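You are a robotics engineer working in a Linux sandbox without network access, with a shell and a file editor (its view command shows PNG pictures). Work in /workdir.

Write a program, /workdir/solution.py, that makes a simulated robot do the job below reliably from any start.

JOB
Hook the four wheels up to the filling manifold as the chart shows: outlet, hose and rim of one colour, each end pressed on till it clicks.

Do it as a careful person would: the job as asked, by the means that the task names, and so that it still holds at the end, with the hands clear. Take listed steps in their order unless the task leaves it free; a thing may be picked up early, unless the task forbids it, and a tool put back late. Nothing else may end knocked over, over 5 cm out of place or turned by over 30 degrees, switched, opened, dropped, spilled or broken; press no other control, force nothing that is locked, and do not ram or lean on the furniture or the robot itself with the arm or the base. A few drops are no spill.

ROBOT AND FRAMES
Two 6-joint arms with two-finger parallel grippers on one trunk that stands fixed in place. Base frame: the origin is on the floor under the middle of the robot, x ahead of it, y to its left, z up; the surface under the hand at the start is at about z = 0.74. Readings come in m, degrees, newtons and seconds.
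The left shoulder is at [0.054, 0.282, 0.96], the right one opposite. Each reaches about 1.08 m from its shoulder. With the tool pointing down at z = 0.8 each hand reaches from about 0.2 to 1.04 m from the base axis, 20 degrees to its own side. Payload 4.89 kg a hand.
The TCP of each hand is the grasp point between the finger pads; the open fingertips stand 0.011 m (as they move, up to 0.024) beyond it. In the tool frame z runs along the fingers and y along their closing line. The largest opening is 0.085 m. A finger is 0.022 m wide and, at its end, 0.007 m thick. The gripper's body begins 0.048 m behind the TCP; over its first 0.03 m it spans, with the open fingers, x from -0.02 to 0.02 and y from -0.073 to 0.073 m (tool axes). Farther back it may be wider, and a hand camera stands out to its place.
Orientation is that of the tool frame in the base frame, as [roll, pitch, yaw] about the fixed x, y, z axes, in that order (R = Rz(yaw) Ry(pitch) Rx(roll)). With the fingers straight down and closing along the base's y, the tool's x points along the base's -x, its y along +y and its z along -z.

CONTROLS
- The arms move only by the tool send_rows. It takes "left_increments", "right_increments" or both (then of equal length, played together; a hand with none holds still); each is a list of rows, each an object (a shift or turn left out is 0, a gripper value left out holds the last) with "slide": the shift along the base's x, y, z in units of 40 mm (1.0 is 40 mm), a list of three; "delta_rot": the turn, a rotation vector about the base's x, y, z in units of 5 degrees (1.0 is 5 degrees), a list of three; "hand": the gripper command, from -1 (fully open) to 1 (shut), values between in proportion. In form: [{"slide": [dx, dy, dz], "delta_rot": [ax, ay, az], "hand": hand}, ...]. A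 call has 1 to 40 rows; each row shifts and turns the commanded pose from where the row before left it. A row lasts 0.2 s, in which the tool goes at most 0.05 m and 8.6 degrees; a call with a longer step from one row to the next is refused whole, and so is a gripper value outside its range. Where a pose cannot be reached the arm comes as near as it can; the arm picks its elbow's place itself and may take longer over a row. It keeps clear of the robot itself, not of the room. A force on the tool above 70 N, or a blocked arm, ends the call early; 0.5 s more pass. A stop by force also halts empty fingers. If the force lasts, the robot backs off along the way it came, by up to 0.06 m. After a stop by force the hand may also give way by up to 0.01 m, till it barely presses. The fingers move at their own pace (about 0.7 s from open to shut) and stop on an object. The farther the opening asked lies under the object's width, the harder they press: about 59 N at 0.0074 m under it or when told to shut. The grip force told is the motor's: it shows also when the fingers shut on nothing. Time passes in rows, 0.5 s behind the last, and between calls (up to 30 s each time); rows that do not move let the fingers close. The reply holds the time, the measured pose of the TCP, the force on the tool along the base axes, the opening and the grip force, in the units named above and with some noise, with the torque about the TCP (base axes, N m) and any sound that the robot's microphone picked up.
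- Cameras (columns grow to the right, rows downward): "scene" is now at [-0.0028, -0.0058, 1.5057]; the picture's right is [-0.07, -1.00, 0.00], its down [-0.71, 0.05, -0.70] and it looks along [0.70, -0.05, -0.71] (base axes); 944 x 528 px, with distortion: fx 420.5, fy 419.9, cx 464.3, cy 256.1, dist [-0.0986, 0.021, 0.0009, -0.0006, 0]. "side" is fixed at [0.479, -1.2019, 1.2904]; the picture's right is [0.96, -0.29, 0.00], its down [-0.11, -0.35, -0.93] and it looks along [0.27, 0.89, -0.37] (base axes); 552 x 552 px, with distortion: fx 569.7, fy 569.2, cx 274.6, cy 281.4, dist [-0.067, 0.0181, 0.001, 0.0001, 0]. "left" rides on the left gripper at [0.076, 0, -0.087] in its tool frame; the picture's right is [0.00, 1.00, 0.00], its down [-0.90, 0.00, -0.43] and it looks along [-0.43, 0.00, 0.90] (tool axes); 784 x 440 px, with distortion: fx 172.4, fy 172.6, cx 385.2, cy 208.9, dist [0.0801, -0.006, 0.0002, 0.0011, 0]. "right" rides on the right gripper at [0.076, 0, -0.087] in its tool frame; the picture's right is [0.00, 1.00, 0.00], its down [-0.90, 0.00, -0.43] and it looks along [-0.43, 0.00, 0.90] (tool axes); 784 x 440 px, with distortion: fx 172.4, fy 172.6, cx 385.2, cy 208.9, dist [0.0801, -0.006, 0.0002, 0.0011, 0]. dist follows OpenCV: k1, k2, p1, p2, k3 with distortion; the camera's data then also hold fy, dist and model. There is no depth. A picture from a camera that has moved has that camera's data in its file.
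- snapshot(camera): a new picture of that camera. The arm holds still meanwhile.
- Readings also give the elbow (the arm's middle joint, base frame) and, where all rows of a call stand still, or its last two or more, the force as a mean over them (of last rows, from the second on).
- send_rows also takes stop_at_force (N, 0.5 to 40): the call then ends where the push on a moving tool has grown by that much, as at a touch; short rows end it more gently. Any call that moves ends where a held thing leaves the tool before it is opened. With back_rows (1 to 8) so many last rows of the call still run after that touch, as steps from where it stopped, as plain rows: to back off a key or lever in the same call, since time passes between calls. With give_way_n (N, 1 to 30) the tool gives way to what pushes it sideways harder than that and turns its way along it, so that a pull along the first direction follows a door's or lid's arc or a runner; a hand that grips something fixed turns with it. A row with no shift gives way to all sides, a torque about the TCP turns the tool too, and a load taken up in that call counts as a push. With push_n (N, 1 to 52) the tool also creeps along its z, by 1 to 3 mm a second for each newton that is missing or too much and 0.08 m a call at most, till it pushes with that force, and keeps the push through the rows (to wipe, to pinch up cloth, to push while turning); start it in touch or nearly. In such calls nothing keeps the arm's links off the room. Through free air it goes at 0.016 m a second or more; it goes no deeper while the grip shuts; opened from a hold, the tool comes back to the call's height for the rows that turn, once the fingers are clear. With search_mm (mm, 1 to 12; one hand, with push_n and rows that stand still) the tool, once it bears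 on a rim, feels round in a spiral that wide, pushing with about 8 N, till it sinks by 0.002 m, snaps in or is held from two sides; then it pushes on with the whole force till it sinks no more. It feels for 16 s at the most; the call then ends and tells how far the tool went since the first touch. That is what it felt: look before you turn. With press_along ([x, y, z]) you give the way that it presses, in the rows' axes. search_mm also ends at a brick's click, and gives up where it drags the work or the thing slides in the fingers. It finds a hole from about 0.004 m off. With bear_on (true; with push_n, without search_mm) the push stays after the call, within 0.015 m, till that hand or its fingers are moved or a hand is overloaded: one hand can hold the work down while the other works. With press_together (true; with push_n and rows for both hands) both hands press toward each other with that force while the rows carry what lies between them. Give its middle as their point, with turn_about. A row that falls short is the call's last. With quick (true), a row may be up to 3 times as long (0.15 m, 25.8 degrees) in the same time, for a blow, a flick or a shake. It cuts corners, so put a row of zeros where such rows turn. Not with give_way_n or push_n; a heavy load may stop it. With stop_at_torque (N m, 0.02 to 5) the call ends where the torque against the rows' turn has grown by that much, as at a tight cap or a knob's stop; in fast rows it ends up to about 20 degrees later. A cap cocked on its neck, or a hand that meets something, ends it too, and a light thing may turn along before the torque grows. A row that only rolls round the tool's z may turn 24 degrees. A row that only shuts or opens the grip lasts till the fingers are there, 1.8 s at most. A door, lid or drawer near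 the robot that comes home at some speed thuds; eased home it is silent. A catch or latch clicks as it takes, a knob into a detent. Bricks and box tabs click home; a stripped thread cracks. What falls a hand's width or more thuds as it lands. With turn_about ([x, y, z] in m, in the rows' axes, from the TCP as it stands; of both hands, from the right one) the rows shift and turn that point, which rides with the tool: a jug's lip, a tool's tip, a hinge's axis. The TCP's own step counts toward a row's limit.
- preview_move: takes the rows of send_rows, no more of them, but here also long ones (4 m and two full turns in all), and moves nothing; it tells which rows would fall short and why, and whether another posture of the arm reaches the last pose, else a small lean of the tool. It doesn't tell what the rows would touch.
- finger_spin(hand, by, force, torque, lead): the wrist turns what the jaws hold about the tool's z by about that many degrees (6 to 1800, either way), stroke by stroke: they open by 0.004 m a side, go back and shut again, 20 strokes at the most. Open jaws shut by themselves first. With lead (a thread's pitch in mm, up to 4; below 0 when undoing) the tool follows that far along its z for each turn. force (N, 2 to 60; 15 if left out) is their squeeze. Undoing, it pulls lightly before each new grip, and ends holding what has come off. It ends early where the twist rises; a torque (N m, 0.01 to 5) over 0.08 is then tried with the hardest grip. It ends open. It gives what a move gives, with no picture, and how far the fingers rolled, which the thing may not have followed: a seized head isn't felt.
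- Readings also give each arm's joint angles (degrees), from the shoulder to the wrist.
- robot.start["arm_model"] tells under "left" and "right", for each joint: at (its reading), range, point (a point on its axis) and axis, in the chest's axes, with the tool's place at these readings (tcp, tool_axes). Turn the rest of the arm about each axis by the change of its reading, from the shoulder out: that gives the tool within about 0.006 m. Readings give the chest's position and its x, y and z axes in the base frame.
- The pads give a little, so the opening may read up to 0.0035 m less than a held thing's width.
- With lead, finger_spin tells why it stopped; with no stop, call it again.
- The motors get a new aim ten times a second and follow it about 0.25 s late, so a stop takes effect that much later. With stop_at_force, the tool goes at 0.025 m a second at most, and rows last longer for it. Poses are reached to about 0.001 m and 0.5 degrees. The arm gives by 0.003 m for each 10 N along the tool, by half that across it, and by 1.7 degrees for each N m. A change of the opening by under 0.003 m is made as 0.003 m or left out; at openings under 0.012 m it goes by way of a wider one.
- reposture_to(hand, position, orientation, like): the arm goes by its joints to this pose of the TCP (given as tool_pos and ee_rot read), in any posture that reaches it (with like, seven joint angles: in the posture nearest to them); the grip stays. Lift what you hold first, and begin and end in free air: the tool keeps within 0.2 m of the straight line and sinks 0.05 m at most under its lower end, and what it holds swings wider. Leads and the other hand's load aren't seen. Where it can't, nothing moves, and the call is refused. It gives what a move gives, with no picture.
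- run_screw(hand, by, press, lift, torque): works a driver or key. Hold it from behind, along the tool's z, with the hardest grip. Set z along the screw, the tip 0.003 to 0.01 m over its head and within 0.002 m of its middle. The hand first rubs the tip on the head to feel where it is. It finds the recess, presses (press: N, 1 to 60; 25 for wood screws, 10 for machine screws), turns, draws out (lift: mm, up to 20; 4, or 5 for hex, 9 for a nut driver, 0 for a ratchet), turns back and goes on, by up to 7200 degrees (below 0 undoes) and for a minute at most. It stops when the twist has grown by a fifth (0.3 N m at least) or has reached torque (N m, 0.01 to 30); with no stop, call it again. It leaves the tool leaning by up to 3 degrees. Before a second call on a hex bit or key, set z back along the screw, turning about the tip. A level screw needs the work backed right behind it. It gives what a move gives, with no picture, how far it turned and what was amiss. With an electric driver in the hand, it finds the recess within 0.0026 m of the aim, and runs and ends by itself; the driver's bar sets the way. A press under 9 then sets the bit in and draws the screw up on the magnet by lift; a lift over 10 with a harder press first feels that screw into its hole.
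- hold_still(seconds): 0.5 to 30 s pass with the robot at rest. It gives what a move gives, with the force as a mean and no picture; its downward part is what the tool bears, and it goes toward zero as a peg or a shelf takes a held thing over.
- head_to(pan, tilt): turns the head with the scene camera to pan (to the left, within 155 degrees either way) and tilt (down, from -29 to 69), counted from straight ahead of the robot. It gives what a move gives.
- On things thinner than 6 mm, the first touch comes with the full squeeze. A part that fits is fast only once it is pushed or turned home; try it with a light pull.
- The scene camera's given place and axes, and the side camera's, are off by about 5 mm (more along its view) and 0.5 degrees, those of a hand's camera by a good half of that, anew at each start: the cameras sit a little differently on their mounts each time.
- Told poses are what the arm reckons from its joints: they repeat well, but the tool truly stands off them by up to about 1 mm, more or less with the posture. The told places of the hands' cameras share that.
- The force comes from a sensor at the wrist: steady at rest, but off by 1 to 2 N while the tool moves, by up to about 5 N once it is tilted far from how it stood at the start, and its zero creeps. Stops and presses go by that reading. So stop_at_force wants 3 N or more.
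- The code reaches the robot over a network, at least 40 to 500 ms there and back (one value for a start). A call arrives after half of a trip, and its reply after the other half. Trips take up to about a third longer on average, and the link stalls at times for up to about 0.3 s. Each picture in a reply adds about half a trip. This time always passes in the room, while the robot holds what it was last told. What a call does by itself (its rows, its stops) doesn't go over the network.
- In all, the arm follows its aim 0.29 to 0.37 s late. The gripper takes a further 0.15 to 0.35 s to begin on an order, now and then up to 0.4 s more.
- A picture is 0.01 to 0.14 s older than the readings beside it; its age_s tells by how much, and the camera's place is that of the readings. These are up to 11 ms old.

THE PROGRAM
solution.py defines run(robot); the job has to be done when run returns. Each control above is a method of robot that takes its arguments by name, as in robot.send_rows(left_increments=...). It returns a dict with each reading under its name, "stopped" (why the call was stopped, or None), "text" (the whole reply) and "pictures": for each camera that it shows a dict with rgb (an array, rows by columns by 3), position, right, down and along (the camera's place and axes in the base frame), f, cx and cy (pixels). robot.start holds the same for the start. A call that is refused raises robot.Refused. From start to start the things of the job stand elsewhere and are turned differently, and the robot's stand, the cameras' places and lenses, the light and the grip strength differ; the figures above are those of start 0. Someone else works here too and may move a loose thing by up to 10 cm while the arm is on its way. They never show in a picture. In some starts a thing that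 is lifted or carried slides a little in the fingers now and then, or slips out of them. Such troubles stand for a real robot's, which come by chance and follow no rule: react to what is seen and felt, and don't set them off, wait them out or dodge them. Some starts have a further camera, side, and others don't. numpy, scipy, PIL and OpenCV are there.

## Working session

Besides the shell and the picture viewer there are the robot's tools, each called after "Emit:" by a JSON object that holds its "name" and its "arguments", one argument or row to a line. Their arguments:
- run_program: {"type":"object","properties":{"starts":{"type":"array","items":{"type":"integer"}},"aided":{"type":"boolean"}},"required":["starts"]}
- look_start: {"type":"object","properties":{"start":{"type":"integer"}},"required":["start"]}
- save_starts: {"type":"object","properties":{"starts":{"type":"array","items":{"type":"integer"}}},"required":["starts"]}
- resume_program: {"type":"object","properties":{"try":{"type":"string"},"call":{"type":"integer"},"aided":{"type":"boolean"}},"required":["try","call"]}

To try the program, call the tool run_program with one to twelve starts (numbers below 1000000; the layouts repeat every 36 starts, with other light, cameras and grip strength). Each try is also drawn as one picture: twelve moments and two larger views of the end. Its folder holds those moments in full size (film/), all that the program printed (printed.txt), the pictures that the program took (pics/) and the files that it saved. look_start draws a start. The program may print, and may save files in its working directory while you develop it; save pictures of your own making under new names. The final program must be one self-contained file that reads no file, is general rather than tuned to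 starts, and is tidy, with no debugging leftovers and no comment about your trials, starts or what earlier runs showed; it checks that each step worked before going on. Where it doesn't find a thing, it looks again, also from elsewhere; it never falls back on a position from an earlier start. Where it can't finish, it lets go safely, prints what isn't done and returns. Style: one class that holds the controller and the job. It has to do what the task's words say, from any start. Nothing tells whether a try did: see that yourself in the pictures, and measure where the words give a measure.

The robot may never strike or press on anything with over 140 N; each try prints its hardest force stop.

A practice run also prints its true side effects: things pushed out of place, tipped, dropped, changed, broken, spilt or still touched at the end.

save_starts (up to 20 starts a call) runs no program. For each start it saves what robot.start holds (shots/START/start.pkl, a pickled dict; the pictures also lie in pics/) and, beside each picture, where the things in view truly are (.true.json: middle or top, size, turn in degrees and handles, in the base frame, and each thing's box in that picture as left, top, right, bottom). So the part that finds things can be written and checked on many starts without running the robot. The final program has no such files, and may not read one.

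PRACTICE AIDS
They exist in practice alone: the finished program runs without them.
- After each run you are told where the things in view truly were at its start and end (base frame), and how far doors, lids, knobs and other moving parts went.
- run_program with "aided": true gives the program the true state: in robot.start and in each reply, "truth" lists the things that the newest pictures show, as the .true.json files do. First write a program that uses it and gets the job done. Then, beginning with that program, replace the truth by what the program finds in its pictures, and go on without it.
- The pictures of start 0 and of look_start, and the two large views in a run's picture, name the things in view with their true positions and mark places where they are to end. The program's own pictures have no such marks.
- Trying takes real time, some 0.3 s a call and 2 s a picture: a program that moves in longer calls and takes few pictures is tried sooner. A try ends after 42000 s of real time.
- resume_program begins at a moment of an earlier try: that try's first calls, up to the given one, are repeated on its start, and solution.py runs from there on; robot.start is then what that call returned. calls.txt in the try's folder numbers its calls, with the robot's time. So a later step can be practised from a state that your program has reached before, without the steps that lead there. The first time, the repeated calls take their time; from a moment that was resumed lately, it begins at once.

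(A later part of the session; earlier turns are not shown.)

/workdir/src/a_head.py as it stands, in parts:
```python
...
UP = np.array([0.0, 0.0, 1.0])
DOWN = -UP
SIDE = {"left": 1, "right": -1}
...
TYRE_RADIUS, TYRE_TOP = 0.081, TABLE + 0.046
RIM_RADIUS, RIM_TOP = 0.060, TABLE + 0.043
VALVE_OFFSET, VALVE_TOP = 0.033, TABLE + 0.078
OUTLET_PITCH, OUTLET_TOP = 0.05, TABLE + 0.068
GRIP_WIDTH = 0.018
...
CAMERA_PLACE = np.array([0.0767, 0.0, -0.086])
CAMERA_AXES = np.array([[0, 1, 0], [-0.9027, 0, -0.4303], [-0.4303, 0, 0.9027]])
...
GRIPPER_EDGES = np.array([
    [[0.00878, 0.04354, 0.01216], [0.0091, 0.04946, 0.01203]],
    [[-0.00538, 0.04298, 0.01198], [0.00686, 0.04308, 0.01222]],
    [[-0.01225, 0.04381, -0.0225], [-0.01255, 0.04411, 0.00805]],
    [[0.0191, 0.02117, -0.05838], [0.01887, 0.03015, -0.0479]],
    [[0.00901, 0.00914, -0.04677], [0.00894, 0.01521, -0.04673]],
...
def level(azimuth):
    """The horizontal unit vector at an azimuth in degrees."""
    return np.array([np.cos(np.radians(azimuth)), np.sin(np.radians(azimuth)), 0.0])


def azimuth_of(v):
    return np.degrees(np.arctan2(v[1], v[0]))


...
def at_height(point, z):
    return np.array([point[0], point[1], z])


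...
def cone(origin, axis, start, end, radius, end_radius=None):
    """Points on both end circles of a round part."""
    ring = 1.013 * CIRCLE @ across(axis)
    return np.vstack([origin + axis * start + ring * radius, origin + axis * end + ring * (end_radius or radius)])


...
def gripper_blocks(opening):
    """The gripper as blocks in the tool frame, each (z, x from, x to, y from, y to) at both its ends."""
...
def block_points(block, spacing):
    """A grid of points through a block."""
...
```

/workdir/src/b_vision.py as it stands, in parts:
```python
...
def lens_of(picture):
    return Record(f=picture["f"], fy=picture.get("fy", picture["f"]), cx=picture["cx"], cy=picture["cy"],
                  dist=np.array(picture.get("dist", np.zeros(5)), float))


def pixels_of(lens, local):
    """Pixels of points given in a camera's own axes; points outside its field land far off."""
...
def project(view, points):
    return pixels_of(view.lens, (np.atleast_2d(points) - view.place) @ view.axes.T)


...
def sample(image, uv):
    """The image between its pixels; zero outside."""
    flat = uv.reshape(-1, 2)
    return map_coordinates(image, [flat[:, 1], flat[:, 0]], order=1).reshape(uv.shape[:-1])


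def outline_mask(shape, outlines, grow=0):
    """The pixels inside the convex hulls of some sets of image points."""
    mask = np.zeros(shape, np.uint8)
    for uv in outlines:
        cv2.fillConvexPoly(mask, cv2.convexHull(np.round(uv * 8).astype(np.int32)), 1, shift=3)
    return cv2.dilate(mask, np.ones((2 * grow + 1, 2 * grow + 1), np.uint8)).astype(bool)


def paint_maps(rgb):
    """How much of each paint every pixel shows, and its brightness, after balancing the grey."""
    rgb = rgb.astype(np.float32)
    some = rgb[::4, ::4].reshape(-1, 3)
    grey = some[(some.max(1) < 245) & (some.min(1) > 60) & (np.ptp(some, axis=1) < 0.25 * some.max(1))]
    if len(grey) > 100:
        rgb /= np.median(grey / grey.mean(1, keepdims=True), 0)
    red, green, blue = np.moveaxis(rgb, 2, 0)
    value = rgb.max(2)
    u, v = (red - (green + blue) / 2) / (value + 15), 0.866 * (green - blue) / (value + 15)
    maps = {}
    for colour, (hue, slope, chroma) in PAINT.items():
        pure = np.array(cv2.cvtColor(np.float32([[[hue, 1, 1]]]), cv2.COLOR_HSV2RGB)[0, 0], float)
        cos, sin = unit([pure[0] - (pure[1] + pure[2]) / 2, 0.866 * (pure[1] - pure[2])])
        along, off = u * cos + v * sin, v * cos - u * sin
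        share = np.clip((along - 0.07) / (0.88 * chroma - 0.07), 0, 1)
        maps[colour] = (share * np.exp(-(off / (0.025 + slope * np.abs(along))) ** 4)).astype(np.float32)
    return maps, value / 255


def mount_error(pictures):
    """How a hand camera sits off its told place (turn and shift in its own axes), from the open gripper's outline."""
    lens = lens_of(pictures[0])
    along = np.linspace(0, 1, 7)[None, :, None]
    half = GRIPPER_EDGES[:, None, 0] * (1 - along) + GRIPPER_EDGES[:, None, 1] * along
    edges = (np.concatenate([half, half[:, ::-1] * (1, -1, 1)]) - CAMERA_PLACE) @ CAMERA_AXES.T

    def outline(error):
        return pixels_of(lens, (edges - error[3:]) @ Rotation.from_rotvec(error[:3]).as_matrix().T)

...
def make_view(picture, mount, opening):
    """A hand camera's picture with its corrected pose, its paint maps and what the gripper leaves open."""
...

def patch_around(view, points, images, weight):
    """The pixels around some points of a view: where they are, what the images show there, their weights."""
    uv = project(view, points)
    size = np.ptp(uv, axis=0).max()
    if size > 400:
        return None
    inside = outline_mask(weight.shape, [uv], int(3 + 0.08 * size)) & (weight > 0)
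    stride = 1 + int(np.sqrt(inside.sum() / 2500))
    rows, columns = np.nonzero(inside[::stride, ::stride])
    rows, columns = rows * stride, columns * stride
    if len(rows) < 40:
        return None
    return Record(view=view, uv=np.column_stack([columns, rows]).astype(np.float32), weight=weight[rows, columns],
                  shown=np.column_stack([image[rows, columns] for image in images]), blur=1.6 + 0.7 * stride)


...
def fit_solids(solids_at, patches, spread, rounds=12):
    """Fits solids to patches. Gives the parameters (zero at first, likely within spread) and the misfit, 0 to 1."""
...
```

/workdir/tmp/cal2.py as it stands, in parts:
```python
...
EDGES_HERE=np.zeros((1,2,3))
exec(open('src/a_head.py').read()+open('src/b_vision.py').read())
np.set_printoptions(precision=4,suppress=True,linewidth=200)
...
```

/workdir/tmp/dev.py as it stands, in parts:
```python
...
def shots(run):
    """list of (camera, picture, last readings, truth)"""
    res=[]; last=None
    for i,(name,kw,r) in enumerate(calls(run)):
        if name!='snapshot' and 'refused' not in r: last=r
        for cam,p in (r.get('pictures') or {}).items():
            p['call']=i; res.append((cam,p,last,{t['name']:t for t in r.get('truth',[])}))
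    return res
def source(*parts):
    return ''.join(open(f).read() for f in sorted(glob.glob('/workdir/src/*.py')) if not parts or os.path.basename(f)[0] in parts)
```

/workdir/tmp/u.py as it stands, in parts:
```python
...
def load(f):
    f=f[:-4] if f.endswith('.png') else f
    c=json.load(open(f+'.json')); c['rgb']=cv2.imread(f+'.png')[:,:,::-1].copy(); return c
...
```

View /workdir/tmp/a.png

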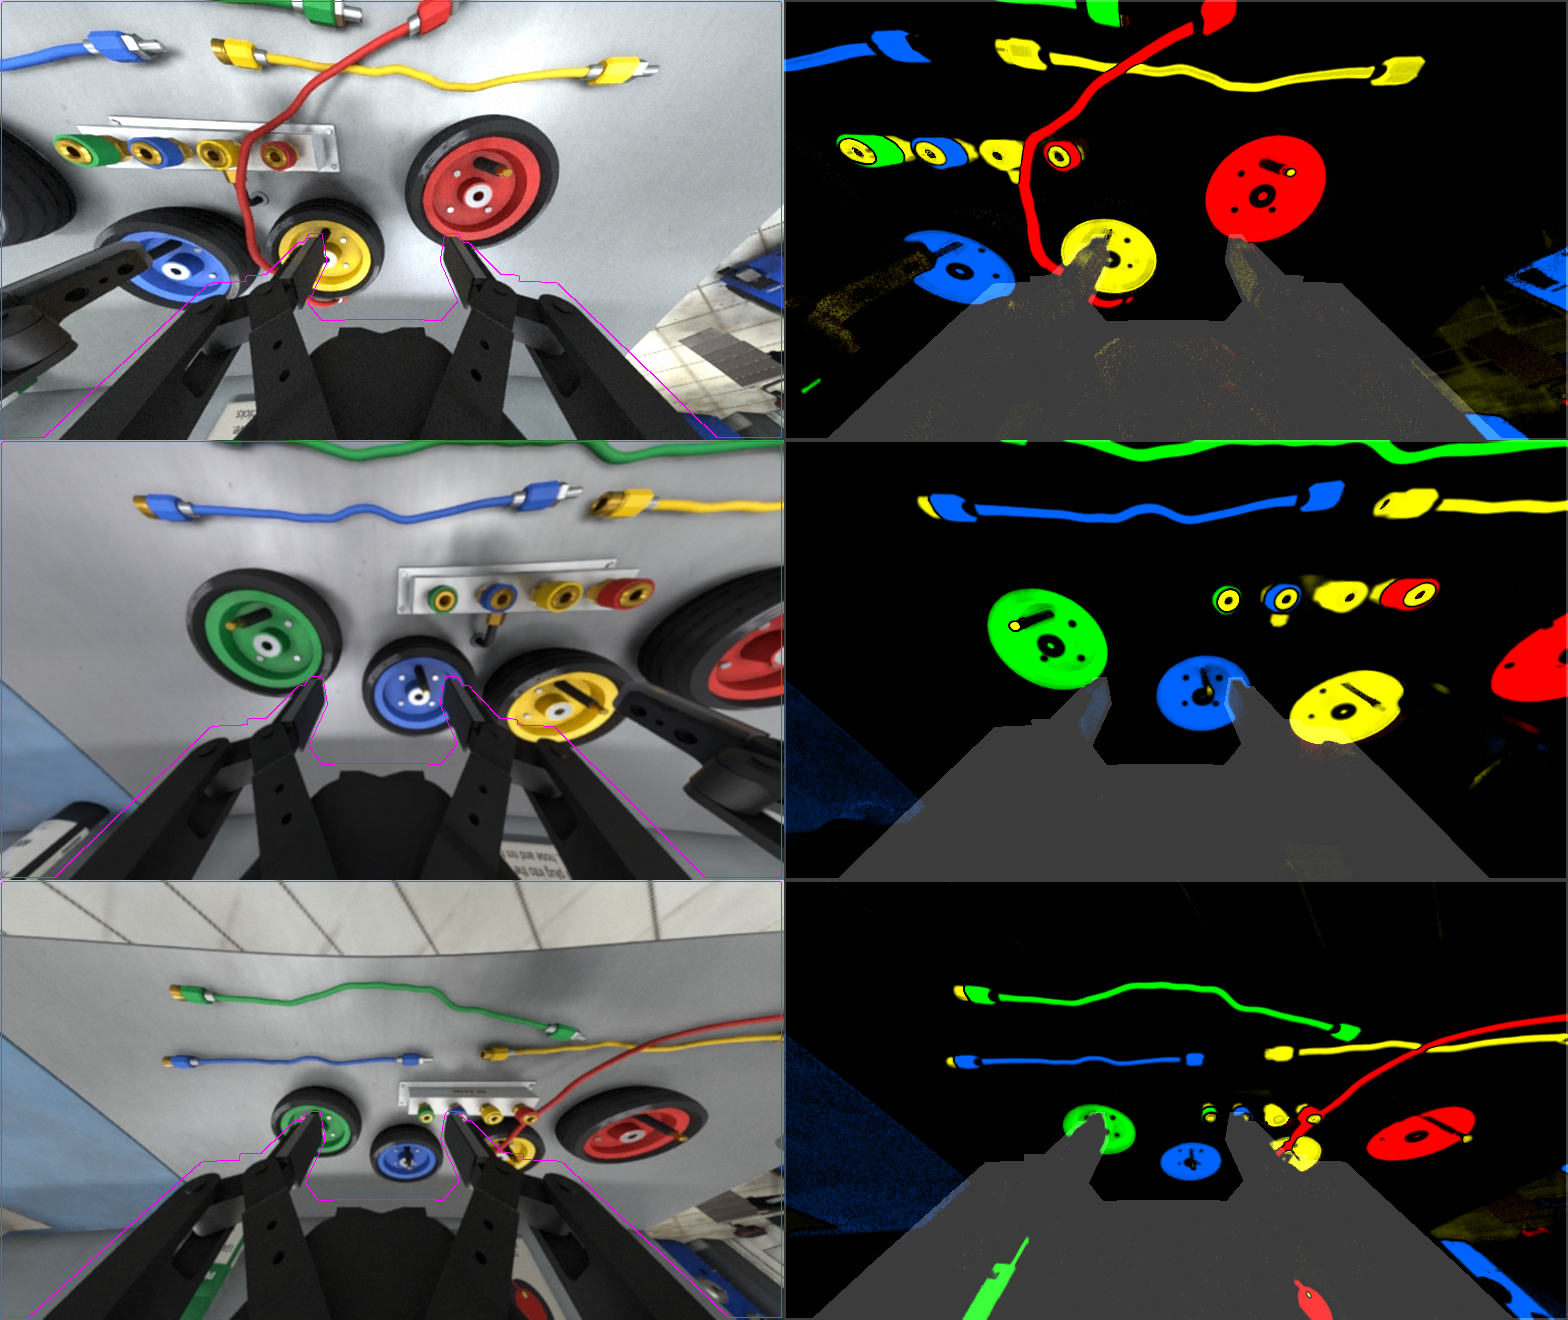

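```bash
cd /workdir && python - <<'E'
s=open('src/b_vision.py').read()
s=s.replace("share = np.clip((along - 0.07) / (0.88 * chroma - 0.07), 0, 1)\n","share = np.clip((along - 0.07) / (0.88 * chroma - 0.07), 0, 1) * np.clip((value - 20) / 45, 0, 1)\n")
open('src/b_vision.py','w').write(s)
E
cat > src/c_find.py <<'E'

# ---------------------------------------------------------------- finding the work

def seen_at(views, images, points):
    """The mean of one image for each view at some points, over the views that show them."""
    total, count = 0, 0.2
    for view, image in zip(views, images):
        uv = project(view, points)
        weight = sample(view.open, uv)
        total, count = total + weight * sample(image, uv), count + weight
    return total / count


def table_grid(z, step):
    return np.stack(np.meshgrid(np.arange(0.45, 1.25, step), np.arange(-0.8, 0.8, step), [z], indexing="ij"), -1)[:, :, 0]


def ring_mean(image, step, inner, outer):
    span = np.arange(-int(outer / step), int(outer / step) + 1) * step
    distance = np.hypot(*np.meshgrid(span, span))
    ring = ((distance >= inner) & (distance <= outer)).astype(float)
    return cv2.filter2D(image, -1, ring / ring.sum())


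def darkness(view, colour):
    return np.clip((0.42 - view.value) / 0.2, 0, 1) * (1 - view.paint[colour])


def find_wheel(views, colour):
    """The middle of the rim of this colour: a painted disc inside a dark tyre."""
    step = 0.003
    grid = table_grid(RIM_TOP, step)
    paint = seen_at(views, [view.paint[colour] for view in views], grid)
    dark = seen_at(views, [darkness(view, colour) for view in views], grid)
    score = ring_mean(paint, step, 0.04, RIM_RADIUS) * ring_mean(dark, step, RIM_RADIUS + 0.001, 0.075)
    if score.max() < 0.2:
        return None
    best = grid[np.unravel_index(score.argmax(), score.shape)]
    weight = np.clip(score - 0.9 * score.max(), 0, None) * (np.linalg.norm(grid - best, axis=-1) < 0.02)
    return np.tensordot(weight, grid, 2) / weight.sum()


def rim_mask(view, wheel, radius, grow=0):
    return outline_mask(view.value.shape, [project(view, cone(wheel, UP, 0, 0, radius))], grow)


def find_valve(views, colour, wheel):
    """The top of a wheel's valve, from its black stem against the rim."""
    dark = [darkness(view, colour) for view in views]
    inside = [view.open * rim_mask(view, wheel, RIM_RADIUS - 0.004) for view in views]
    places = np.array([wheel + radius * level(angle) for angle in range(0, 360, 3)
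                       for radius in VALVE_OFFSET + np.array([-0.003, 0, 0.003])])
    stems = places[:, None] + np.linspace(-0.015, 0.022, 8)[:, None] * UP
    score = seen_at(views, [image * mask for image, mask in zip(dark, inside)], stems).mean(1)
    start = at_height(places[score.argmax()], VALVE_TOP)

    def solids(x):
        top = start + (x[0], x[1], 0)
        return [(cone(top, DOWN, 0.011, STEM_LENGTH, 0.005, 0.0062), [1])]

    patches = [patch_around(view, solids((0, 0))[0][0], [image], mask) for view, image, mask in zip(views, dark, inside)]
    patches = [patch for patch in patches if patch]
    if len(patches) < 2:
        return None
    x, misfit = fit_solids(solids, patches, [0.004, 0.004])
    return Record(top=start + (x[0], x[1], 0), misfit=misfit)


def outlet_solids(top):
    """An outlet's brass mouth and nut and its painted sleeve, with their values as (paint, brass)."""
    return [(cone(top, DOWN, 0, 0.002, 0.0085), (0, 1)), (cone(top, DOWN, 0.002, 0.016, 0.012), (1, 0)),
            (cone(top, DOWN, 0.016, 0.028, 0.0095), (0, 1))]


def find_manifold(views, wheels):
    """The middle and the direction of the row of outlets, and the top of the outlet of each colour."""
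    step = 0.003
    grid = table_grid(OUTLET_TOP - 0.008, step)
    maps = []
    for colour in PAINT:
        paint = seen_at(views, [view.paint[colour] for view in views], grid)
        paint[np.linalg.norm(grid - wheels[colour], axis=-1) < TYRE_RADIUS] = 0
        maps.append(ring_mean(paint, step, 0.008, 0.013) - ring_mean(paint, step, 0.02, 0.028))
    slots = (np.arange(4) - 1.5) * OUTLET_PITCH
    best = Record(score=0.8)
    for yaw in range(0, 180, 2):
        moved = [[np.roll(image, -np.round(slot * level(yaw)[:2] / step).astype(int), (0, 1)) for image in maps]
                 for slot in slots]
        cell = np.unravel_index(np.sum([np.max(slot, 0) for slot in moved], 0).argmax(), maps[0].shape)
        for order in permutations(range(4)):
            score = sum(moved[slot][colour][cell] for colour, slot in enumerate(order))
            if score > best.score:
                best = Record(score=score, middle=at_height(grid[cell], OUTLET_TOP), yaw=yaw, slots=slots[list(order)])
    if best.score <= 0.8:
        return None

    def tops(x):
        return best.middle + (x[0], x[1], 0) + best.slots[:, None] * level(best.yaw + np.degrees(x[2]))

    def solids(x):
        channel = dict(zip(PAINT, np.eye(4)))
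        return [(points, paint * channel[colour] + brass * channel["yellow"])
                for colour, top in zip(PAINT, tops(x)) for points, (paint, brass) in outlet_solids(top)]

    patches = [patch_around(view, np.vstack([points for points, _ in outlet_solids(top)]), view.paint.values(), view.open)
               for view in views for top in tops(np.zeros(3))]
    x, misfit = fit_solids(solids, [patch for patch in patches if patch], [0.004, 0.004, 0.06])
    return Record(middle=tops(x).mean(0), along=level(best.yaw + np.degrees(x[2])), outlets=dict(zip(PAINT, tops(x))),
                  misfit=misfit, score=best.score)

E
sed -i 's/^OUTLET_PITCH, /STEM_LENGTH = 0.056\nOUTLET_PITCH, /' src/a_head.py
cat > tmp/t.py <<'E'
import sys; sys.path.insert(0,'tmp')
from dev import *
exec(source('a','b','c'))
for run in sorted(glob.glob('runs/009_*')):
    S=shots(run); T={}
    for s in S: T.update(s[3])
    H=[s for s in S if s[0] in SIDE]
    M={h:mount_error([s[1] for s in H if s[0]==h][:4]) for h in SIDE}
    V=[make_view(s[1],M[s[0]],0.085) for s in H[2:]]
    print(run)
    for name,vs in (('hi',V[:6]),('L',V[6::2]),('R',V[7::2])):
        t=time.time()
        if name=='hi': W={c:find_wheel(vs,c) for c in PAINT}
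        out=[]
        for c in PAINT:
            tt=T[c+'-rimmed wheel']; ctr=np.array(tt['centre']); v=find_valve(vs,c,W[c])
            tv=ctr+0.033*level(tt['yaw']-90)
            out.append('%s %s %s'%(c[0],((W[c]-ctr)[:2]*1000).round(1) if name=='hi' else '', v and '%s %.2f'%(((v.top-tv)[:2]*1000).round(1),v.misfit)))
        m=find_manifold(vs,W)
        print(' ',name,' | '.join(out),'||',m and (m.middle[:2],round(azimuth_of(m.along),1).item(),round(m.misfit,2).item(),round(m.score,2).item()),'%.1fs'%(time.time()-t))
E
python tmp/t.py
```

```text
runs/009_start0
  hi r [-3.1 -0.1] [-3.4  1.3] 0.45 | y [-2.8 -0.2] [-2.7  1.8] 0.42 | g [-2.5  0.8] [0.4 0. ] 0.28 | b [-2.1  0.6] [-0.9  2. ] 0.34 || (array([0.7995, 0.0009]), 90.8, 0.31, 2.0) 1.9s
  L r  [-1.2  0.3] 0.43 | y  [-1.3  0.3] 0.30 | g  [-0.1  0.6] 0.36 | b  [ 1.6 -3.2] 0.31 || (array([0.8007, 0.0008]), 90.3, 0.18, 2.2699999809265137) 0.7s
  R r  [-2.9  4.9] 0.30 | y  [-4.1 -0.9] 0.30 | g  [-2.3 -0.2] 0.24 | b  [-1.9  0.9] 0.22 || (array([ 0.798 , -0.0004]), 90.1, 0.18, 2.1600000858306885) 1.0s
runs/009_start1
  hi r [-2.8  0.3] [-2.5  0.2] 0.37 | y [-2.8  0.2] [-2.7 -0.2] 0.42 | g [-1.8  1.7] [-1.7 -0.1] 0.21 | b [-2.6  1.3] [-2.1 -0.5] 0.34 || (array([ 0.7989, -0.0992]), 90.1, 0.26, 2.049999952316284) 1.6s
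  L r  [-1.8 -0.3] 0.31 | y  [-1.6 -1. ] 0.24 | g  None | b  [-1.1 -1.3] 0.29 || (array([ 0.7992, -0.0983]), 90.3, 0.16, 2.4000000953674316) 1.0s
  R r  [-2.3  3.7] 0.32 | y  [-2.8  0. ] 0.32 | g  [-1.8  0.2] 0.18 | b  [-0.7  0.4] 0.23 || (array([ 0.7987, -0.0998]), 90.2, 0.24, 2.0999999046325684) 1.1s
runs/009_start12
  hi r [-2. -1.] [-2.   0.8] 0.49 | y [-2.  -1.1] [-2.9 -0.6] 0.41 | g [-2.3 -1.6] [-0.4 -0.9] 0.32 | b [-0.  -0.9] [-1.3 -0.2] 0.32 || (array([ 0.7996, -0.0008]), 90.3, 0.27, 2.059999942779541) 1.6s
  L r  [-1.4 -1.3] 0.43 | y  [-1.4 -1.7] 0.42 | g  [ 1.5 -5.6] 0.39 | b  [ 0.9 -4.9] 0.31 || (array([ 0.8   , -0.0006]), 90.3, 0.2, 2.2100000381469727) 1.0s
  R r  [-1.5  5. ] 0.46 | y  [-3.4 -1. ] 0.26 | g  [-1.4 -0.2] 0.23 | b  [-1.1  0.5] 0.24 || (array([ 0.7987, -0.0007]), 90.1, 0.19, 2.2300000190734863) 0.9s
runs/009_start15
  hi r [-0.3 -0.5] [1.5 1.2] 0.39 | y [ 0.8 -0.3] [ 0.6 -1.3] 0.35 | g [-0.8 -0.5] [ 0.2 -1.4] 0.20 | b [ 0.4 -0.1] [ 0.3 -1.1] 0.30 || (array([ 0.8014, -0.0003]), 89.9, 0.28, 2.069999933242798) 1.6s
  L r  [-0.5  0.1] 0.36 | y  [-0.  -1.1] 0.26 | g  [-0.9  0.4] 0.45 | b  [ 0.5 -3.1] 0.29 || (array([0.8004, 0.0012]), 90.1, 0.22, 2.2200000286102295) 0.8s
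  R r  [0.5 4.4] 0.35 | y  [0.3 0.9] 0.32 | g  [-2.1 -0.9] 0.29 | b  [ 0.  -0.3] 0.24 || (array([ 0.8001, -0.0009]), 89.8, 0.2, 2.2100000381469727) 1.2s
runs/009_start17
  hi r [-4.5 -3.1] [-3.9 -1.3] 0.68 | y [-5.2 -2.1] [-4.7 -0. ] 0.63 | g [-3.3 -1.5] [-2.4 -1.3] 0.32 | b [-4.5 -1.4] [-3.2  0.2] 0.43 || (array([0.7978, 0.0497]), 90.5, 0.33, 1.9600000381469727) 1.6s
  L r  [-1.9 -3.2] 0.42 | y  [-1.5 -0.6] 0.45 | g  [-1.7 -3.6] 0.23 | b  [ 0.3 -5.5] 0.22 || (array([0.7994, 0.0496]), 90.0, 0.24, 2.2100000381469727) 1.2s
  R r  [-2.9  5.9] 0.54 | y  [-3.5  1. ] 0.45 | g  [-2.5 -0.2] 0.31 | b  [-2.2  1. ] 0.32 || (array([0.7976, 0.0493]), 90.1, 0.21, 2.0999999046325684) 0.7s
runs/009_start2
  hi r [-1.6  0. ] [-2.2  1.1] 0.40 | y [-2.5 -0.5] [-2.6  0.8] 0.44 | g [-1.7  0.8] [-1.5  0.1] 0.26 | b [-2.  -0.3] [-1.2  0.1] 0.33 || (array([ 0.7998, -0.0494]), 90.4, 0.26, 2.0999999046325684) 1.6s
  L r  [-0.7 -0.1] 0.43 | y  [-1.9 -0.3] 0.28 | g  None | b  [ 0.7 -5.8] 0.32 || (array([ 0.7999, -0.0496]), 90.2, 0.16, 2.380000114440918) 1.3s
  R r  [-2.9 -0.2] 0.24 | y  [-2.9  1.1] 0.29 | g  [-2.3  0.6] 0.24 | b  [-1.6  0.4] 0.26 || (array([ 0.7986, -0.05  ]), 90.1, 0.22, 2.140000104904175) 0.8s
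runs/009_start24
  hi r [-3.9  0.3] [-4.5  1.2] 0.44 | y [-3.5  0.3] [-3.5  0.9] 0.44 | g [-2.7  1.7] [-0.3  0.4] 0.31 | b [-2.6  1.4] [-1.4  1.9] 0.29 || (array([0.7989, 0.0012]), 90.6, 0.32, 1.9600000381469727) 1.6s
  L r  [-2.1  0.4] 0.37 | y  [-1.3 -1. ] 0.23 | g  [-0.1  0.3] 0.19 | b  [ 1.5 -3.8] 0.26 || (array([0.8   , 0.0009]), 90.4, 0.21, 2.140000104904175) 1.2s
  R r  [-3.7  5.2] 0.27 | y  [-4.3 -0.2] 0.49 | g  [-2.4  0.6] 0.31 | b  [-2.3  1.4] 0.28 || (array([0.7977, 0.0003]), 90.2, 0.25, 2.009999990463257) 1.1s
runs/009_start26
  hi r [-4.4 -0.1] [-3.7  0.2] 0.46 | y [-5.2 -0.5] [-4.2  0.9] 0.54 | g [-3.7  2.9] [-3.2  0.9] 0.35 | b [-5.   1.8] [-2.4 -1. ] 0.40 || (array([ 0.7983, -0.0991]), 90.3, 0.28, 1.9600000381469727) 1.5s
  L r  [-2.1 -0.8] 0.38 | y  [-2.1 -1.5] 0.33 | g  None | b  [-1.8 -0.1] 0.35 || (array([ 0.7989, -0.0988]), 90.3, 0.17, 2.2100000381469727) 1.3s
  R r  [-2.7  6.1] 0.41 | y  [-1.6  1.2] 0.47 | g  [-1.7  0.2] 0.25 | b  [0.6 0.5] 0.35 || (array([ 0.7986, -0.0996]), 90.3, 0.27, 2.009999990463257) 1.1s
runs/009_start3
  hi r [-4.  -1.5] [-4.4 -1.6] 0.49 | y [-5.  -0.6] [-5.1  0.2] 0.50 | g [-3.1 -0.5] [-1.9 -0.2] 0.24 | b [-3.8 -0.1] [-3.9  0.7] 0.36 || (array([0.8474, 0.1001]), 90.3, 0.34, 2.049999952316284) 1.6s
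  L r  [-1.7 -0.4] 0.29 | y  [-2. -1.] 0.35 | g  [-0.9 -3.1] 0.18 | b  [ 0.9 -4.6] 0.22 || (array([0.849 , 0.0993]), 90.1, 0.31, 2.2799999713897705) 0.9s
  R r  [-1.7  6.4] 0.49 | y  [-2.4  3.7] 0.28 | g  [-2.2  0.1] 0.21 | b  [-2.3  1.2] 0.28 || (array([0.8478, 0.1003]), 90.1, 0.21, 2.319999933242798) 1.4s
runs/009_start30
  hi r [-2.  -1.1] [-4.1 -0.4] 0.47 | y [-2.3 -0.4] [-3.9  0.6] 0.38 | g [-1.9  0.1] [-2.1  0.7] 0.31 | b [-1.8 -0.9] [-2.6  0.6] 0.34 || (array([ 0.799 , -0.0003]), 90.3, 0.37, 2.140000104904175) 1.8s
  L r  [-0.9 -2. ] 0.46 | y  [-0.8 -1.9] 0.35 | g  [-2.5 -0.7] 0.45 | b  [ 2.4 -9.6] 0.37 || (array([ 0.7998, -0.0015]), 90.0, 0.25, 2.359999895095825) 1.1s
  R r  [-3.2  4.8] 0.27 | y  [-3.7  0.9] 0.23 | g  [-1.8  0.4] 0.24 | b  [-1.7  1.6] 0.25 || (array([0.7981, 0.0006]), 90.2, 0.23, 2.259999990463257) 1.1s
runs/009_start31
  hi r [-0.1  1.3] [-0.7  0.6] 0.33 | y [-0.  1.] [-0.9  0.7] 0.33 | g [-1.2  1.3] [-0.7 -0.8] 0.20 | b [-0.3  2. ] [-0.2  0.7] 0.27 || (array([ 0.8006, -0.0479]), 90.1, 0.29, 2.0799999237060547) 1.8s
  L r  [-0.6  0.2] 0.34 | y  [-0.2 -0.4] 0.20 | g  None | b  [ 2.2 -6.6] 0.29 || (array([ 0.8   , -0.0468]), 90.3, 0.22, 2.2300000190734863) 1.4s
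  R r  [-1.6 -0.3] 0.18 | y  [-0.8  1.2] 0.23 | g  [-1.9 -0.4] 0.20 | b  [-0.4  1.1] 0.21 || (array([ 0.7996, -0.0498]), 90.0, 0.22, 2.0899999141693115) 1.0s
runs/009_start6
  hi r [-2.7 -0.1] [-3.1 -0.2] 0.48 | y [-3.9  0.2] [-3.  -0.1] 0.61 | g [-3.6  1.8] [-2.8  0.1] 0.31 | b [-4.6  1.2] [-2.7 -0.3] 0.42 || (array([ 0.7985, -0.0491]), 90.2, 0.37, 2.0199999809265137) 1.6s
  L r  [-1.4 -1.2] 0.51 | y  [-1.6 -2.2] 0.40 | g  None | b  [  1.2 -10.5] 0.38 || (array([ 0.7986, -0.0494]), 90.2, 0.31, 2.1500000953674316) 1.0s
  R r  [-2.8  0.6] 0.26 | y  [-1.2  1.4] 0.48 | g  [-2.3  0.2] 0.21 | b  [-1.3  0.4] 0.29 || (array([ 0.7985, -0.0498]), 90.2, 0.32, 2.059999942779541) 0.8s
```

```bash
cd /workdir && cat > tmp/cal3.py <<'E'
import sys; sys.path.insert(0,'tmp')
from dev import *
exec(source('a','b','c'))
res=0.00025; sp=np.arange(-0.022,0.0221,res); X,Y=np.meshgrid(sp,sp,indexing='ij')
def spot(v,P,kind):
    G=np.stack([P[0]+X,P[1]+Y,P[2]+0*X],-1); uv=project(v,G)
    if sample(v.open,uv).min()<1: return None
    d=v.place-P
    if d[2]/np.linalg.norm(d)<0.6: return None
    anyp=sample(np.max(list(v.paint.values()),0),uv); val=sample(v.value,uv)
    if kind=='hub':
        im=(1-anyp)*np.clip(val/0.6,0,1); sc=ring_mean(im,res,0.005,0.0105)-0.6*ring_mean(im,res,0.0115,0.015)-0.4*ring_mean(im,res,0,0.0035)
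    else:
        im=sample(v.paint['yellow'],uv); sc=ring_mean(im,res,0.004,0.0085)-ring_mean(im,res,0.0085,0.0115)
    sc[np.hypot(X,Y)>0.008]=-1
    if sc.max()<0.4: return None
    w=np.clip(sc-0.9*sc.max(),0,None); return project(v,np.tensordot(w,G,2)/w.sum())[0]
D=[]
for run in sorted(glob.glob('runs/009_*')):
    S=shots(run); T={}
    for s in S: T.update(s[3])
    H=[s for s in S if s[0] in SIDE]
    M={h:mount_error([s[1] for s in H if s[0]==h]) for h in SIDE}
    V=[make_view(s[1],M[s[0]],0.085) for s in H]
    W={c:np.array(T[c+'-rimmed wheel']['centre']) for c in PAINT}
    m=find_manifold(V[8:],{c:at_height(w,RIM_TOP) for c,w in W.items()}); mid=np.round(m.middle/0.05)*0.05
    pts=[(at_height(w,HUB:=0.778),'hub') for w in W.values()]+[(np.array([mid[0],mid[1]+dy,0.808]),'out') for dy in (0.075,-0.025,-0.075)]
    for h in SIDE:
        obs=[]
        for s,v in zip(H,V):
            if s[0]!=h: continue
            for P,k in pts:
                u=spot(v,P,k)
                if u is not None: obs.append((P,k,u,{a:b for a,b in s[1].items() if a!='rgb'},np.array(s[2][h+'_tool_pos']),np.array(s[2][h+'_ee_rot'])))
        D.append((run,h,M[h],obs))
pickle.dump(D,open('tmp/obs.pkl','wb'))
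E
python tmp/cal3.py && cat > tmp/cal4.py <<'E'
import sys; sys.path.insert(0,'tmp')
from dev import *
exec(source('a','b','c'))
D=pickle.load(open('tmp/obs.pkl','rb'))
def resid(obs,m,dz):
    P=np.array([o[0]+UP*dz[o[1]=='out'] for o in obs]); A=np.array([[o[3]['right'],o[3]['down'],o[3]['along']] for o in obs]); C=np.array([o[3]['position'] for o in obs])
    loc=(np.einsum('nij,nj->ni',A,P-C)-m[3:])@Rotation.from_rotvec(m[:3]).as_matrix().T
    return (pixels_of(lens_of(obs[0][3]),loc)-np.array([o[2] for o in obs])).ravel()
def solve(dz):
    return [least_squares(lambda m:resid(o,m,dz),m0,loss='cauchy',f_scale=0.5,x_scale=0.003) for _,_,m0,o in D]
for dz in ([0,0],[0.002,0],[-0.002,0],[0.004,0],[0.002,0.001],[0.002,-0.001]):
    print(dz,sum(r.cost for r in solve(dz)))
dz=least_squares(lambda dz:np.concatenate([r.fun for r in solve([dz[0],0])]),[0.001],loss='cauchy',f_scale=0.5,diff_step=0.05).x; dz=[dz[0],0]; print(dz)
R=solve(dz)
for (run,h,m0,o),r in zip(D,R):
    loc=np.mean([Rotation.from_euler('xyz',x[5],degrees=True).as_matrix().T@(x[3]['position']-x[4]) for x in o],0)
    print(run[9:],h[0],len(o),'rms %.2f'%np.median(np.abs(r.fun)),(r.x*1000).round(1),((r.x-m0)*1000).round(1),(loc*1000).round(1))
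E=np.array([r.x-d[2] for r,d in zip(R,D)])*1000; print(E.mean(0),E.std(0)); print(np.mean([r.x for r in R],0),np.std([r.x for r in R],0))
pickle.dump([(d[0],d[1],r.x) for d,r in zip(D,R)],open('tmp/truemounts.pkl','wb'))
E
python tmp/cal4.py
```

```text
[0, 0] 58.0868420593693
[0.002, 0] 48.24769288127869
[-0.002, 0] 66.4953589014037
[0.004, 0] 36.37496282316408
[0.002, 0.001] 54.73773234220562
[0.002, -0.001] 42.13749262329716
[np.float64(0.007981244315847957), 0]
start0 l 19 rms 0.23 [-0.7  2.4  0.3  2.7 -0.3 -2.9] [-0.5  3.5 -2.5  0.6  1.3 -1.9] [ 76.3  -0.5 -85.9]
start0 r 17 rms 0.11 [ 2.4 -1.7 -5.4 -5.1  2.8  3.9] [-0.6 -2.3 -1.5 -0.6  2.3 -0.7] [ 77.    0.3 -86.3]
start1 l 11 rms 0.10 [ 5.7 -2.   0.4 -1.5  1.  -3.4] [ 3.5 -1.6 -0.1  0.1  1.5 -2.8] [ 76.5  -0.5 -86. ]
start1 r 20 rms 0.12 [ 0.6  0.8 -3.3 -2.4  1.3  1.7] [-12.4  -1.4   0.8  -0.6   3.5  -1.1] [ 77.2   0.2 -86.3]
start12 l 15 rms 0.19 [-0.5  0.7 -3.2  1.5 -1.   0.9] [-1.5  1.  -2.5  1.1  1.8 -1.7] [ 76.4  -0.6 -86. ]
start12 r 15 rms 0.08 [-0.3  1.7 -2.7  0.3  0.1 -0.2] [-6.3 -0.4 -3.4  0.1  2.4 -1. ] [ 77.    0.4 -86.2]
start15 l 20 rms 0.11 [-4.6 -1.   8.2  3.5  0.3 -7.3] [ 0.2  2.   2.3  0.8  1.4 -2.5] [ 76.4  -0.6 -86.1]
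start15 r 15 rms 0.09 [ 0.4 -1.9 -0.4 -3.8  2.3  0.1] [-11.6  -5.6   1.5  -0.8   3.6  -0.7] [ 77.2   0.4 -86.3]
start17 l 18 rms 0.14 [ 1.8 -1.   2.9 -1.   3.1  1.6] [ 1.4 -4.1 -1.4 -0.1  1.5 -2.1] [ 76.3  -0.7 -86.1]
start17 r 11 rms 0.09 [ 1.1  2.5 -2.3  1.6 -0.2 -5. ] [ 7.2  1.9 -2.4  0.1  1.1 -1.5] [ 77.2   0.1 -86.4]
start2 l 14 rms 0.22 [ 1.4  1.8 -2.  -0.6  1.6  0.9] [-1.3  2.2 -1.2  0.5  1.7 -1.3] [ 76.3  -0.6 -85.9]
start2 r 14 rms 0.09 [-1.3 -0.8  3.   0.2  0.3 -1.2] [-2.7  1.5 -1.6 -0.1  2.6 -1.3] [ 77.4   0.4 -86.3]
start24 l 23 rms 0.10 [ 5.   1.2 -3.5  1.5  1.8 -4.1] [ 3.1  2.1 -3.3  0.5  1.3 -1.8] [ 76.3  -0.7 -86.1]
start24 r 14 rms 0.11 [ 3.5  0.5 -1.4  1.3  4.  -1.4] [ 3.6  2.9 -1.7 -0.1  2.3 -1.5] [ 77.2   0.3 -86.3]
start26 l 12 rms 0.15 [ 0.5 -6.3 -0.8  1.4  2.  -8.4] [ 6.2 -0.1 -0.4  1.   1.2 -2.3] [ 76.5  -0.6 -85.9]
start26 r 17 rms 0.08 [ 4.3  2.9 -4.1  2.1  3.1 -2.1] [ 2.7  2.8 -2.   0.   1.4 -1.1] [ 77.2   0.4 -86.4]
start3 l 25 rms 0.12 [ 4.2  3.4 -2.4 -1.   0.9 -4.4] [ 3.8  0.3 -0.9  1.5  1.2 -2.2] [ 76.2  -0.5 -85.9]
start3 r 4 rms 0.01 [-0.4 -1.6 -2.  -0.8  1.8 -3. ] [ 6.8  1.1 -4.3 -0.7  0.7 -1.6] [ 77.1   0.2 -86.1]
start30 l 19 rms 0.23 [ 2.4 -0.6  0.3 -0.4  3.5  3.4] [-6.2 -2.8 -0.4  0.5  2.  -1.2] [ 76.4  -0.7 -86. ]
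start30 r 13 rms 0.11 [ 5.7 -5.8 -3.2 -1.2 -0.7 -2.1] [-0.9  0.7 -2.8 -0.7  2.  -0.8] [ 77.3   0.4 -86.4]
start31 l 18 rms 0.18 [-6.4 -5.5 -3.8 -1.   5.1 -0.8] [-5.1  1.7  2.2  0.5  2.  -3.2] [ 76.4  -0.7 -85.8]
start31 r 19 rms 0.15 [ 3.7 -0.9 -1.   1.4  2.4  5.3] [-7.8  1.7 -0.3 -0.2  2.7 -1.1] [ 77.1   0.2 -86.3]
start6 l 15 rms 0.18 [-6.5  2.6  1.   3.7  2.6 -4.4] [-1.   2.   2.5  2.2  2.  -2. ] [ 76.3  -0.5 -85.8]
start6 r 17 rms 0.11 [-5.5 -2.1 -4.5  0.3  2.9 -3.9] [ 3.   2.4 -0.2  0.1  1.8 -1.3] [ 77.    0.4 -86.3]
[-0.6812  0.4842 -0.9752  0.2344  1.8894 -1.6232] [5.2555 2.2917 1.8151 0.7099 0.7023 0.6612]
[ 0.0007 -0.0004 -0.0012  0.0001  0.0017 -0.0015] [0.0035 0.0026 0.0029 0.0021 0.0015 0.0033]
```

```bash
cd /workdir && cat > tmp/t2.py <<'E'
import sys; sys.path.insert(0,'tmp')
from dev import *
exec(source('a'))
def show(h,c,r,tag):
    R=Rotation.from_euler('xyz',r[h+'_ee_rot'],degrees=True).as_matrix(); A=np.array([c['right'],c['down'],c['along']])
    print(tag,h,(1000*R.T@(c['position']-np.array(r[h+'_tool_pos']))).round(1),(Rotation.from_matrix(CAMERA_AXES.T@A@R).as_rotvec()*1000).round(1),r[h+'_ee_rot'],r[h+'_gripper_width'])
for cam,c,r,T in shots('runs/009_start6'):
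    if cam in SIDE: show(cam,c,r,'')
for f in sorted(glob.glob('runs/008_start0/snap*.pkl')):
    s,r=pickle.load(open(f,'rb'))
    for h,c in s['pictures'].items():
        if h in SIDE: show(h,c,r,f[-7:-4])
E
python tmp/t2.py | sort -k1,1 -s | head -40
```

```text
 left [ 76.4  -0.4 -85.8] [ 1.1  1.8 -0.8] [179.9, 0.0, 179.8] 0.0853
 left [ 76.3  -0.5 -85.9] [-0.2  2.2 -0. ] [179.7, 7.9, 179.8] 0.0853
 left [ 76.4  -0.3 -85.7] [ 0.1  1.9 -0.8] [-179.5, 5.1, -179.7] 0.0853
 left [ 76.2  -0.9 -85.8] [2.2 0.9 0.5] [179.8, 7.9, 180.0] 0.0853
 left [ 76.8  -0.3 -86.2] [0.7 1.3 0.3] [179.7, 7.9, 180.0] 0.0853
 left [ 76.5  -0.5 -85.8] [0.7 1.4 0.8] [-179.5, 5.2, 180.0] 0.0853
 left [ 76.4  -0.8 -85.9] [ 1.5 -0.3 -0.5] [179.7, 8.1, 179.8] 0.0853
 left [ 76.5  -0.2 -86.2] [0.6 1.6 1. ] [180.0, -0.1, 160.2] 0.0853
 left [ 76.   -0.9 -85.7] [ 1.4  0.3 -0.5] [-180.0, 0.1, 179.8] 0.0853
 right [ 77.1   0.5 -86.3] [1.2 0.7 0.5] [-179.8, 0.1, 180.0] 0.0853
 right [ 77.2   0.1 -86.1] [0.8 2.3 0.3] [180.0, 7.7, 179.8] 0.0853
 right [ 77.3   0.6 -86.3] [-0.4  2.   0.6] [179.8, 5.5, -179.8] 0.0853
 right [ 77.    0.3 -86.1] [-0.1  1.2 -0.1] [179.9, 7.8, -180.0] 0.0853
 right [ 76.9   0.3 -86.4] [ 0.8  1.6 -0.5] [-179.9, 7.7, -180.0] 0.0853
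 right [ 77.2   0.4 -86.2] [ 1.5  2.7 -0.7] [-179.7, 5.3, -179.9] 0.0853
 right [ 76.8   0.8 -86.3] [ 0.2 -0.1 -0.4] [179.6, 7.9, -179.9] 0.0853
 right [ 76.9  -0.2 -86.3] [ 0.2  1.6 -0.5] [-179.8, 0.0, -160.0] 0.0853
 right [ 76.6   0.4 -86.2] [0.6 0.7 0.2] [-179.9, 0.1, 179.6] 0.0853
001 right [ 77.4  -0.  -86.3] [ 0.1  0.2 -0.5] [1.4, -84.1, -91.2] 0.0853
002 right [ 77.1   0.2 -86.4] [-0.  -0.6 -1. ] [2.0, -84.1, -91.8] 0.0853
003 right [ 77.2   0.2 -86.2] [ 0.1  1.  -1.1] [2.0, -84.0, -91.8] 0.0853
004 right [ 77.2   0.1 -86.2] [-0.  1. -1.] [2.0, -84.0, -91.8] 0.0853
005 right [ 77.2   0.2 -86.3] [ 0.1  1.  -1.1] [2.0, -84.0, -91.8] 0.0853
006 left [ 76.2  -1.1 -85.7] [-0.4  0.1 -0.4] [179.6, -45.0, 90.2] 0.04
007 left [ 76.4  -0.7 -85.8] [-1.8  0.1  0.5] [-179.8, -45.0, 89.7] 0.04
008 left [ 76.4  -0.8 -85.7] [-0.3  0.4 -0.4] [-179.8, -45.0, 89.8] 0.0181
010 left [ 76.   -0.7 -85.9] [-0.9 -1.7  0.8] [-179.4, 45.4, 150.1] 0.0335
011 left [ 76.2  -0.4 -86.1] [1.1 0.4 0.8] [179.8, -45.1, -64.4] 0.0405
012 left [ 76.3  -0.4 -85.7] [-0.4  0.7  1.4] [179.6, -44.8, -64.3] 0.0405
013 left [ 76.3  -0.7 -85.8] [1.4 0.6 1.3] [179.7, -44.8, -64.3] 0.0
016 left [ 76.3  -0.6 -85.8] [ 0.4 -0.4  1. ] [179.9, 45.0, 149.8] 0.0
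018 left [ 76.2  -0.5 -85.9] [ 1.3 -1.6  1.1] [179.9, 45.1, 149.8] 0.0
021 left [ 76.6  -0.5 -85.9] [-1.2 -1.7 -0.4] [180.0, 47.5, 150.2] 0.034
```

```bash
cd /workdir && python - <<'E'
s=open('src/b_vision.py').read()
i=s.index('def mount_error'); j=s.index('def patch_around')
new='''def camera_mount(pictures):
    """Where a hand camera truly sits (place and axes in the tool frame), from the open gripper's outline."""
    lens = lens_of(pictures[0])
    along = np.linspace(0, 1, 7)[None, :, None]
    half = GRIPPER_EDGES[:, None, 0] * (1 - along) + GRIPPER_EDGES[:, None, 1] * along
    edges = np.concatenate([half, half[:, ::-1] * (1, -1, 1)])

    def mount(x):
        return Record(place=CAMERA_PLACE + x[3:6], axes=Rotation.from_rotvec(x[:3]).as_matrix() @ CAMERA_AXES, lens=lens)

    x = np.zeros(7)
    run = np.gradient(project(mount(x), edges), axis=1)
    normal = np.stack([run[..., 1], -run[..., 0]], -1) / np.linalg.norm(run, axis=-1, keepdims=True)
    greys = [(picture["rgb"].max(2) / 255.0) ** GAMMA for picture in pictures]
    for reach in (13, 5, 3):
        steps = np.arange(-reach, reach + 0.1, 0.25)
        start = project(mount(x), edges)
        lines = start[..., None, :] + steps[:, None] * normal[..., None, :]
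        rise = np.array([gaussian_filter1d(sample(grey, lines), 3, order=1, mode="nearest") for grey in greys])
        weight = np.clip(rise.max(-1) / 0.025 - 0.3, 0, 1)
        peak = np.clip(rise - 0.6 * rise.max(-1, keepdims=True), 0, None) + 1e-12
        peak *= np.abs(steps - steps[rise.argmax(-1)][..., None]) < 2
        found = peak @ steps / peak.sum(-1)

        def misfit(x):
            """The last parameter is how far blur moves all edges outward."""
            off = ((project(mount(x), edges) - start) * normal).sum(-1) + x[6] - found
            return np.r_[(weight * off).ravel() / np.sqrt(len(greys)), x[:3] / PRIOR, x[3:6] / 0.01, x[6] * BW]

        x = least_squares(misfit, x, loss="soft_l1", f_scale=reach / 8, x_scale=[0.003] * 6 + [1]).x
    return mount(x)


def tool_rotation(picture):
    return np.array([picture["right"], picture["down"], picture["along"]], float).T @ CAMERA_AXES


def make_view(picture, mount, told_place, opening):
    """A hand camera's picture with its true pose, its paint maps and what the gripper leaves open."""
    rotation = tool_rotation(picture)
    position = picture["position"] - rotation @ told_place
    view = Record(lens=mount.lens, place=position + rotation @ mount.place, axes=mount.axes @ rotation.T,
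                  tool=(position, rotation))
    view.paint, view.value = paint_maps(picture["rgb"])
    blocks = [project(mount, block_points(block, 0.02)) for block in gripper_blocks(opening)[:-2]]
    view.open = (~outline_mask(view.value.shape, blocks, 1)).astype(np.float32)
    view.open[:2] = view.open[-2:] = view.open[:, :2] = view.open[:, -2:] = 0
    return view


'''
open('src/b_vision.py','w').write(s[:i]+new+s[j:])
E
cat > tmp/cal5.py <<'E'
import sys; sys.path.insert(0,'tmp')
from dev import *
exec(source('a','b','c'))
D=pickle.load(open('tmp/obs.pkl','rb')); PIC={}
for run in sorted({d[0] for d in D}):
    S=shots(run)
    for h in SIDE:
        H=[s for s in S if s[0]==h]; p,r=H[0][1],H[0][2]
        PIC[run,h]=([s[1] for s in H[:4]],tool_rotation(p).T@(p['position']-r[h+'_tool_pos']))
def errs(MT,g):
    out=[]
    for (run,h,_,obs),m in zip(D,MT):
        for P,k,u,p,_,_ in obs:
            R=tool_rotation(p); pos=p['position']-R@PIC[run,h][1]
            v=Record(lens=m.lens,place=pos+R@(m.place+g[3:6]),axes=Rotation.from_rotvec(g[:3]).as_matrix()@m.axes@R.T)
            Q=at_height(P,g[6] if k=='hub' else 0.806); out.append(project(v,Q)[0]-u)
    return np.array(out)
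for GAMMA,PRIOR,BW in ((0.5,0.006,100),(0.5,0.006,1),(1,0.006,100),(1,0.006,1),(0.5,0.002,1),(1,0.002,1),(1,0.002,100),(1,0.001,1),(1,0.0003,1),(1.6,0.002,1)):
    MT=[camera_mount(PIC[d[0],d[1]][0]) for d in D]
    r=least_squares(lambda g:errs(MT,g).ravel(),[0,0,0,0,0,0,0.784],loss='soft_l1',f_scale=0.5,x_scale=0.003)
    e=errs(MT,r.x); print(GAMMA,PRIOR,BW,'cost %.1f'%r.cost,np.abs(e).mean(0),np.percentile(np.abs(e),95,axis=0),(r.x*1000).round(1))
E
python tmp/cal5.py
```

```text
0.5 0.006 100 cost 160.9 [0.6991 0.7026] [1.9896 1.7575] [ -2.4   0.7  -0.7  -1.1   0.2  -0.2 783.5]
0.5 0.006 1 cost 194.1 [0.7096 0.8593] [1.9974 3.0261] [ -2.    0.7  -0.7  -1.    0.3  -0.2 783.5]
1 0.006 100 cost 170.2 [0.7081 0.7387] [2.04   1.8843] [ -4.3   0.8  -0.7  -1.2   0.3  -0.3 783.6]
1 0.006 1 cost 203.8 [0.733  0.8922] [2.1472 2.8788] [ -2.2   0.8  -0.8  -1.    0.3  -0.3 783.6]
0.5 0.002 1 cost 111.3 [0.5684 0.5058] [1.596  1.2033] [ -1.3   0.4  -1.1  -1.1   0.1  -0.3 783.7]
1 0.002 1 cost 112.2 [0.5865 0.4895] [1.661  1.2772] [ -0.9   0.4  -1.2  -1.    0.1  -0.3 783.8]
1 0.002 100 cost 115.7 [0.5788 0.5308] [1.6766 1.2596] [ -2.5   0.4  -0.8  -1.2   0.2  -0.3 783.7]
1 0.001 1 cost 103.2 [0.5358 0.4883] [1.6122 1.0992] [  0.2   0.4  -1.6  -1.    0.1  -0.2 783.9]
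1 0.0003 1 cost 110.0 [0.5527 0.5116] [1.6502 1.2168] [  0.4   0.1  -1.5  -1.    0.1  -0.2 784.1]
1.6 0.002 1 cost 102.6 [0.5515 0.4701] [1.6001 1.0877] [ -0.2   0.4  -1.6  -1.    0.1  -0.3 783.9]
```

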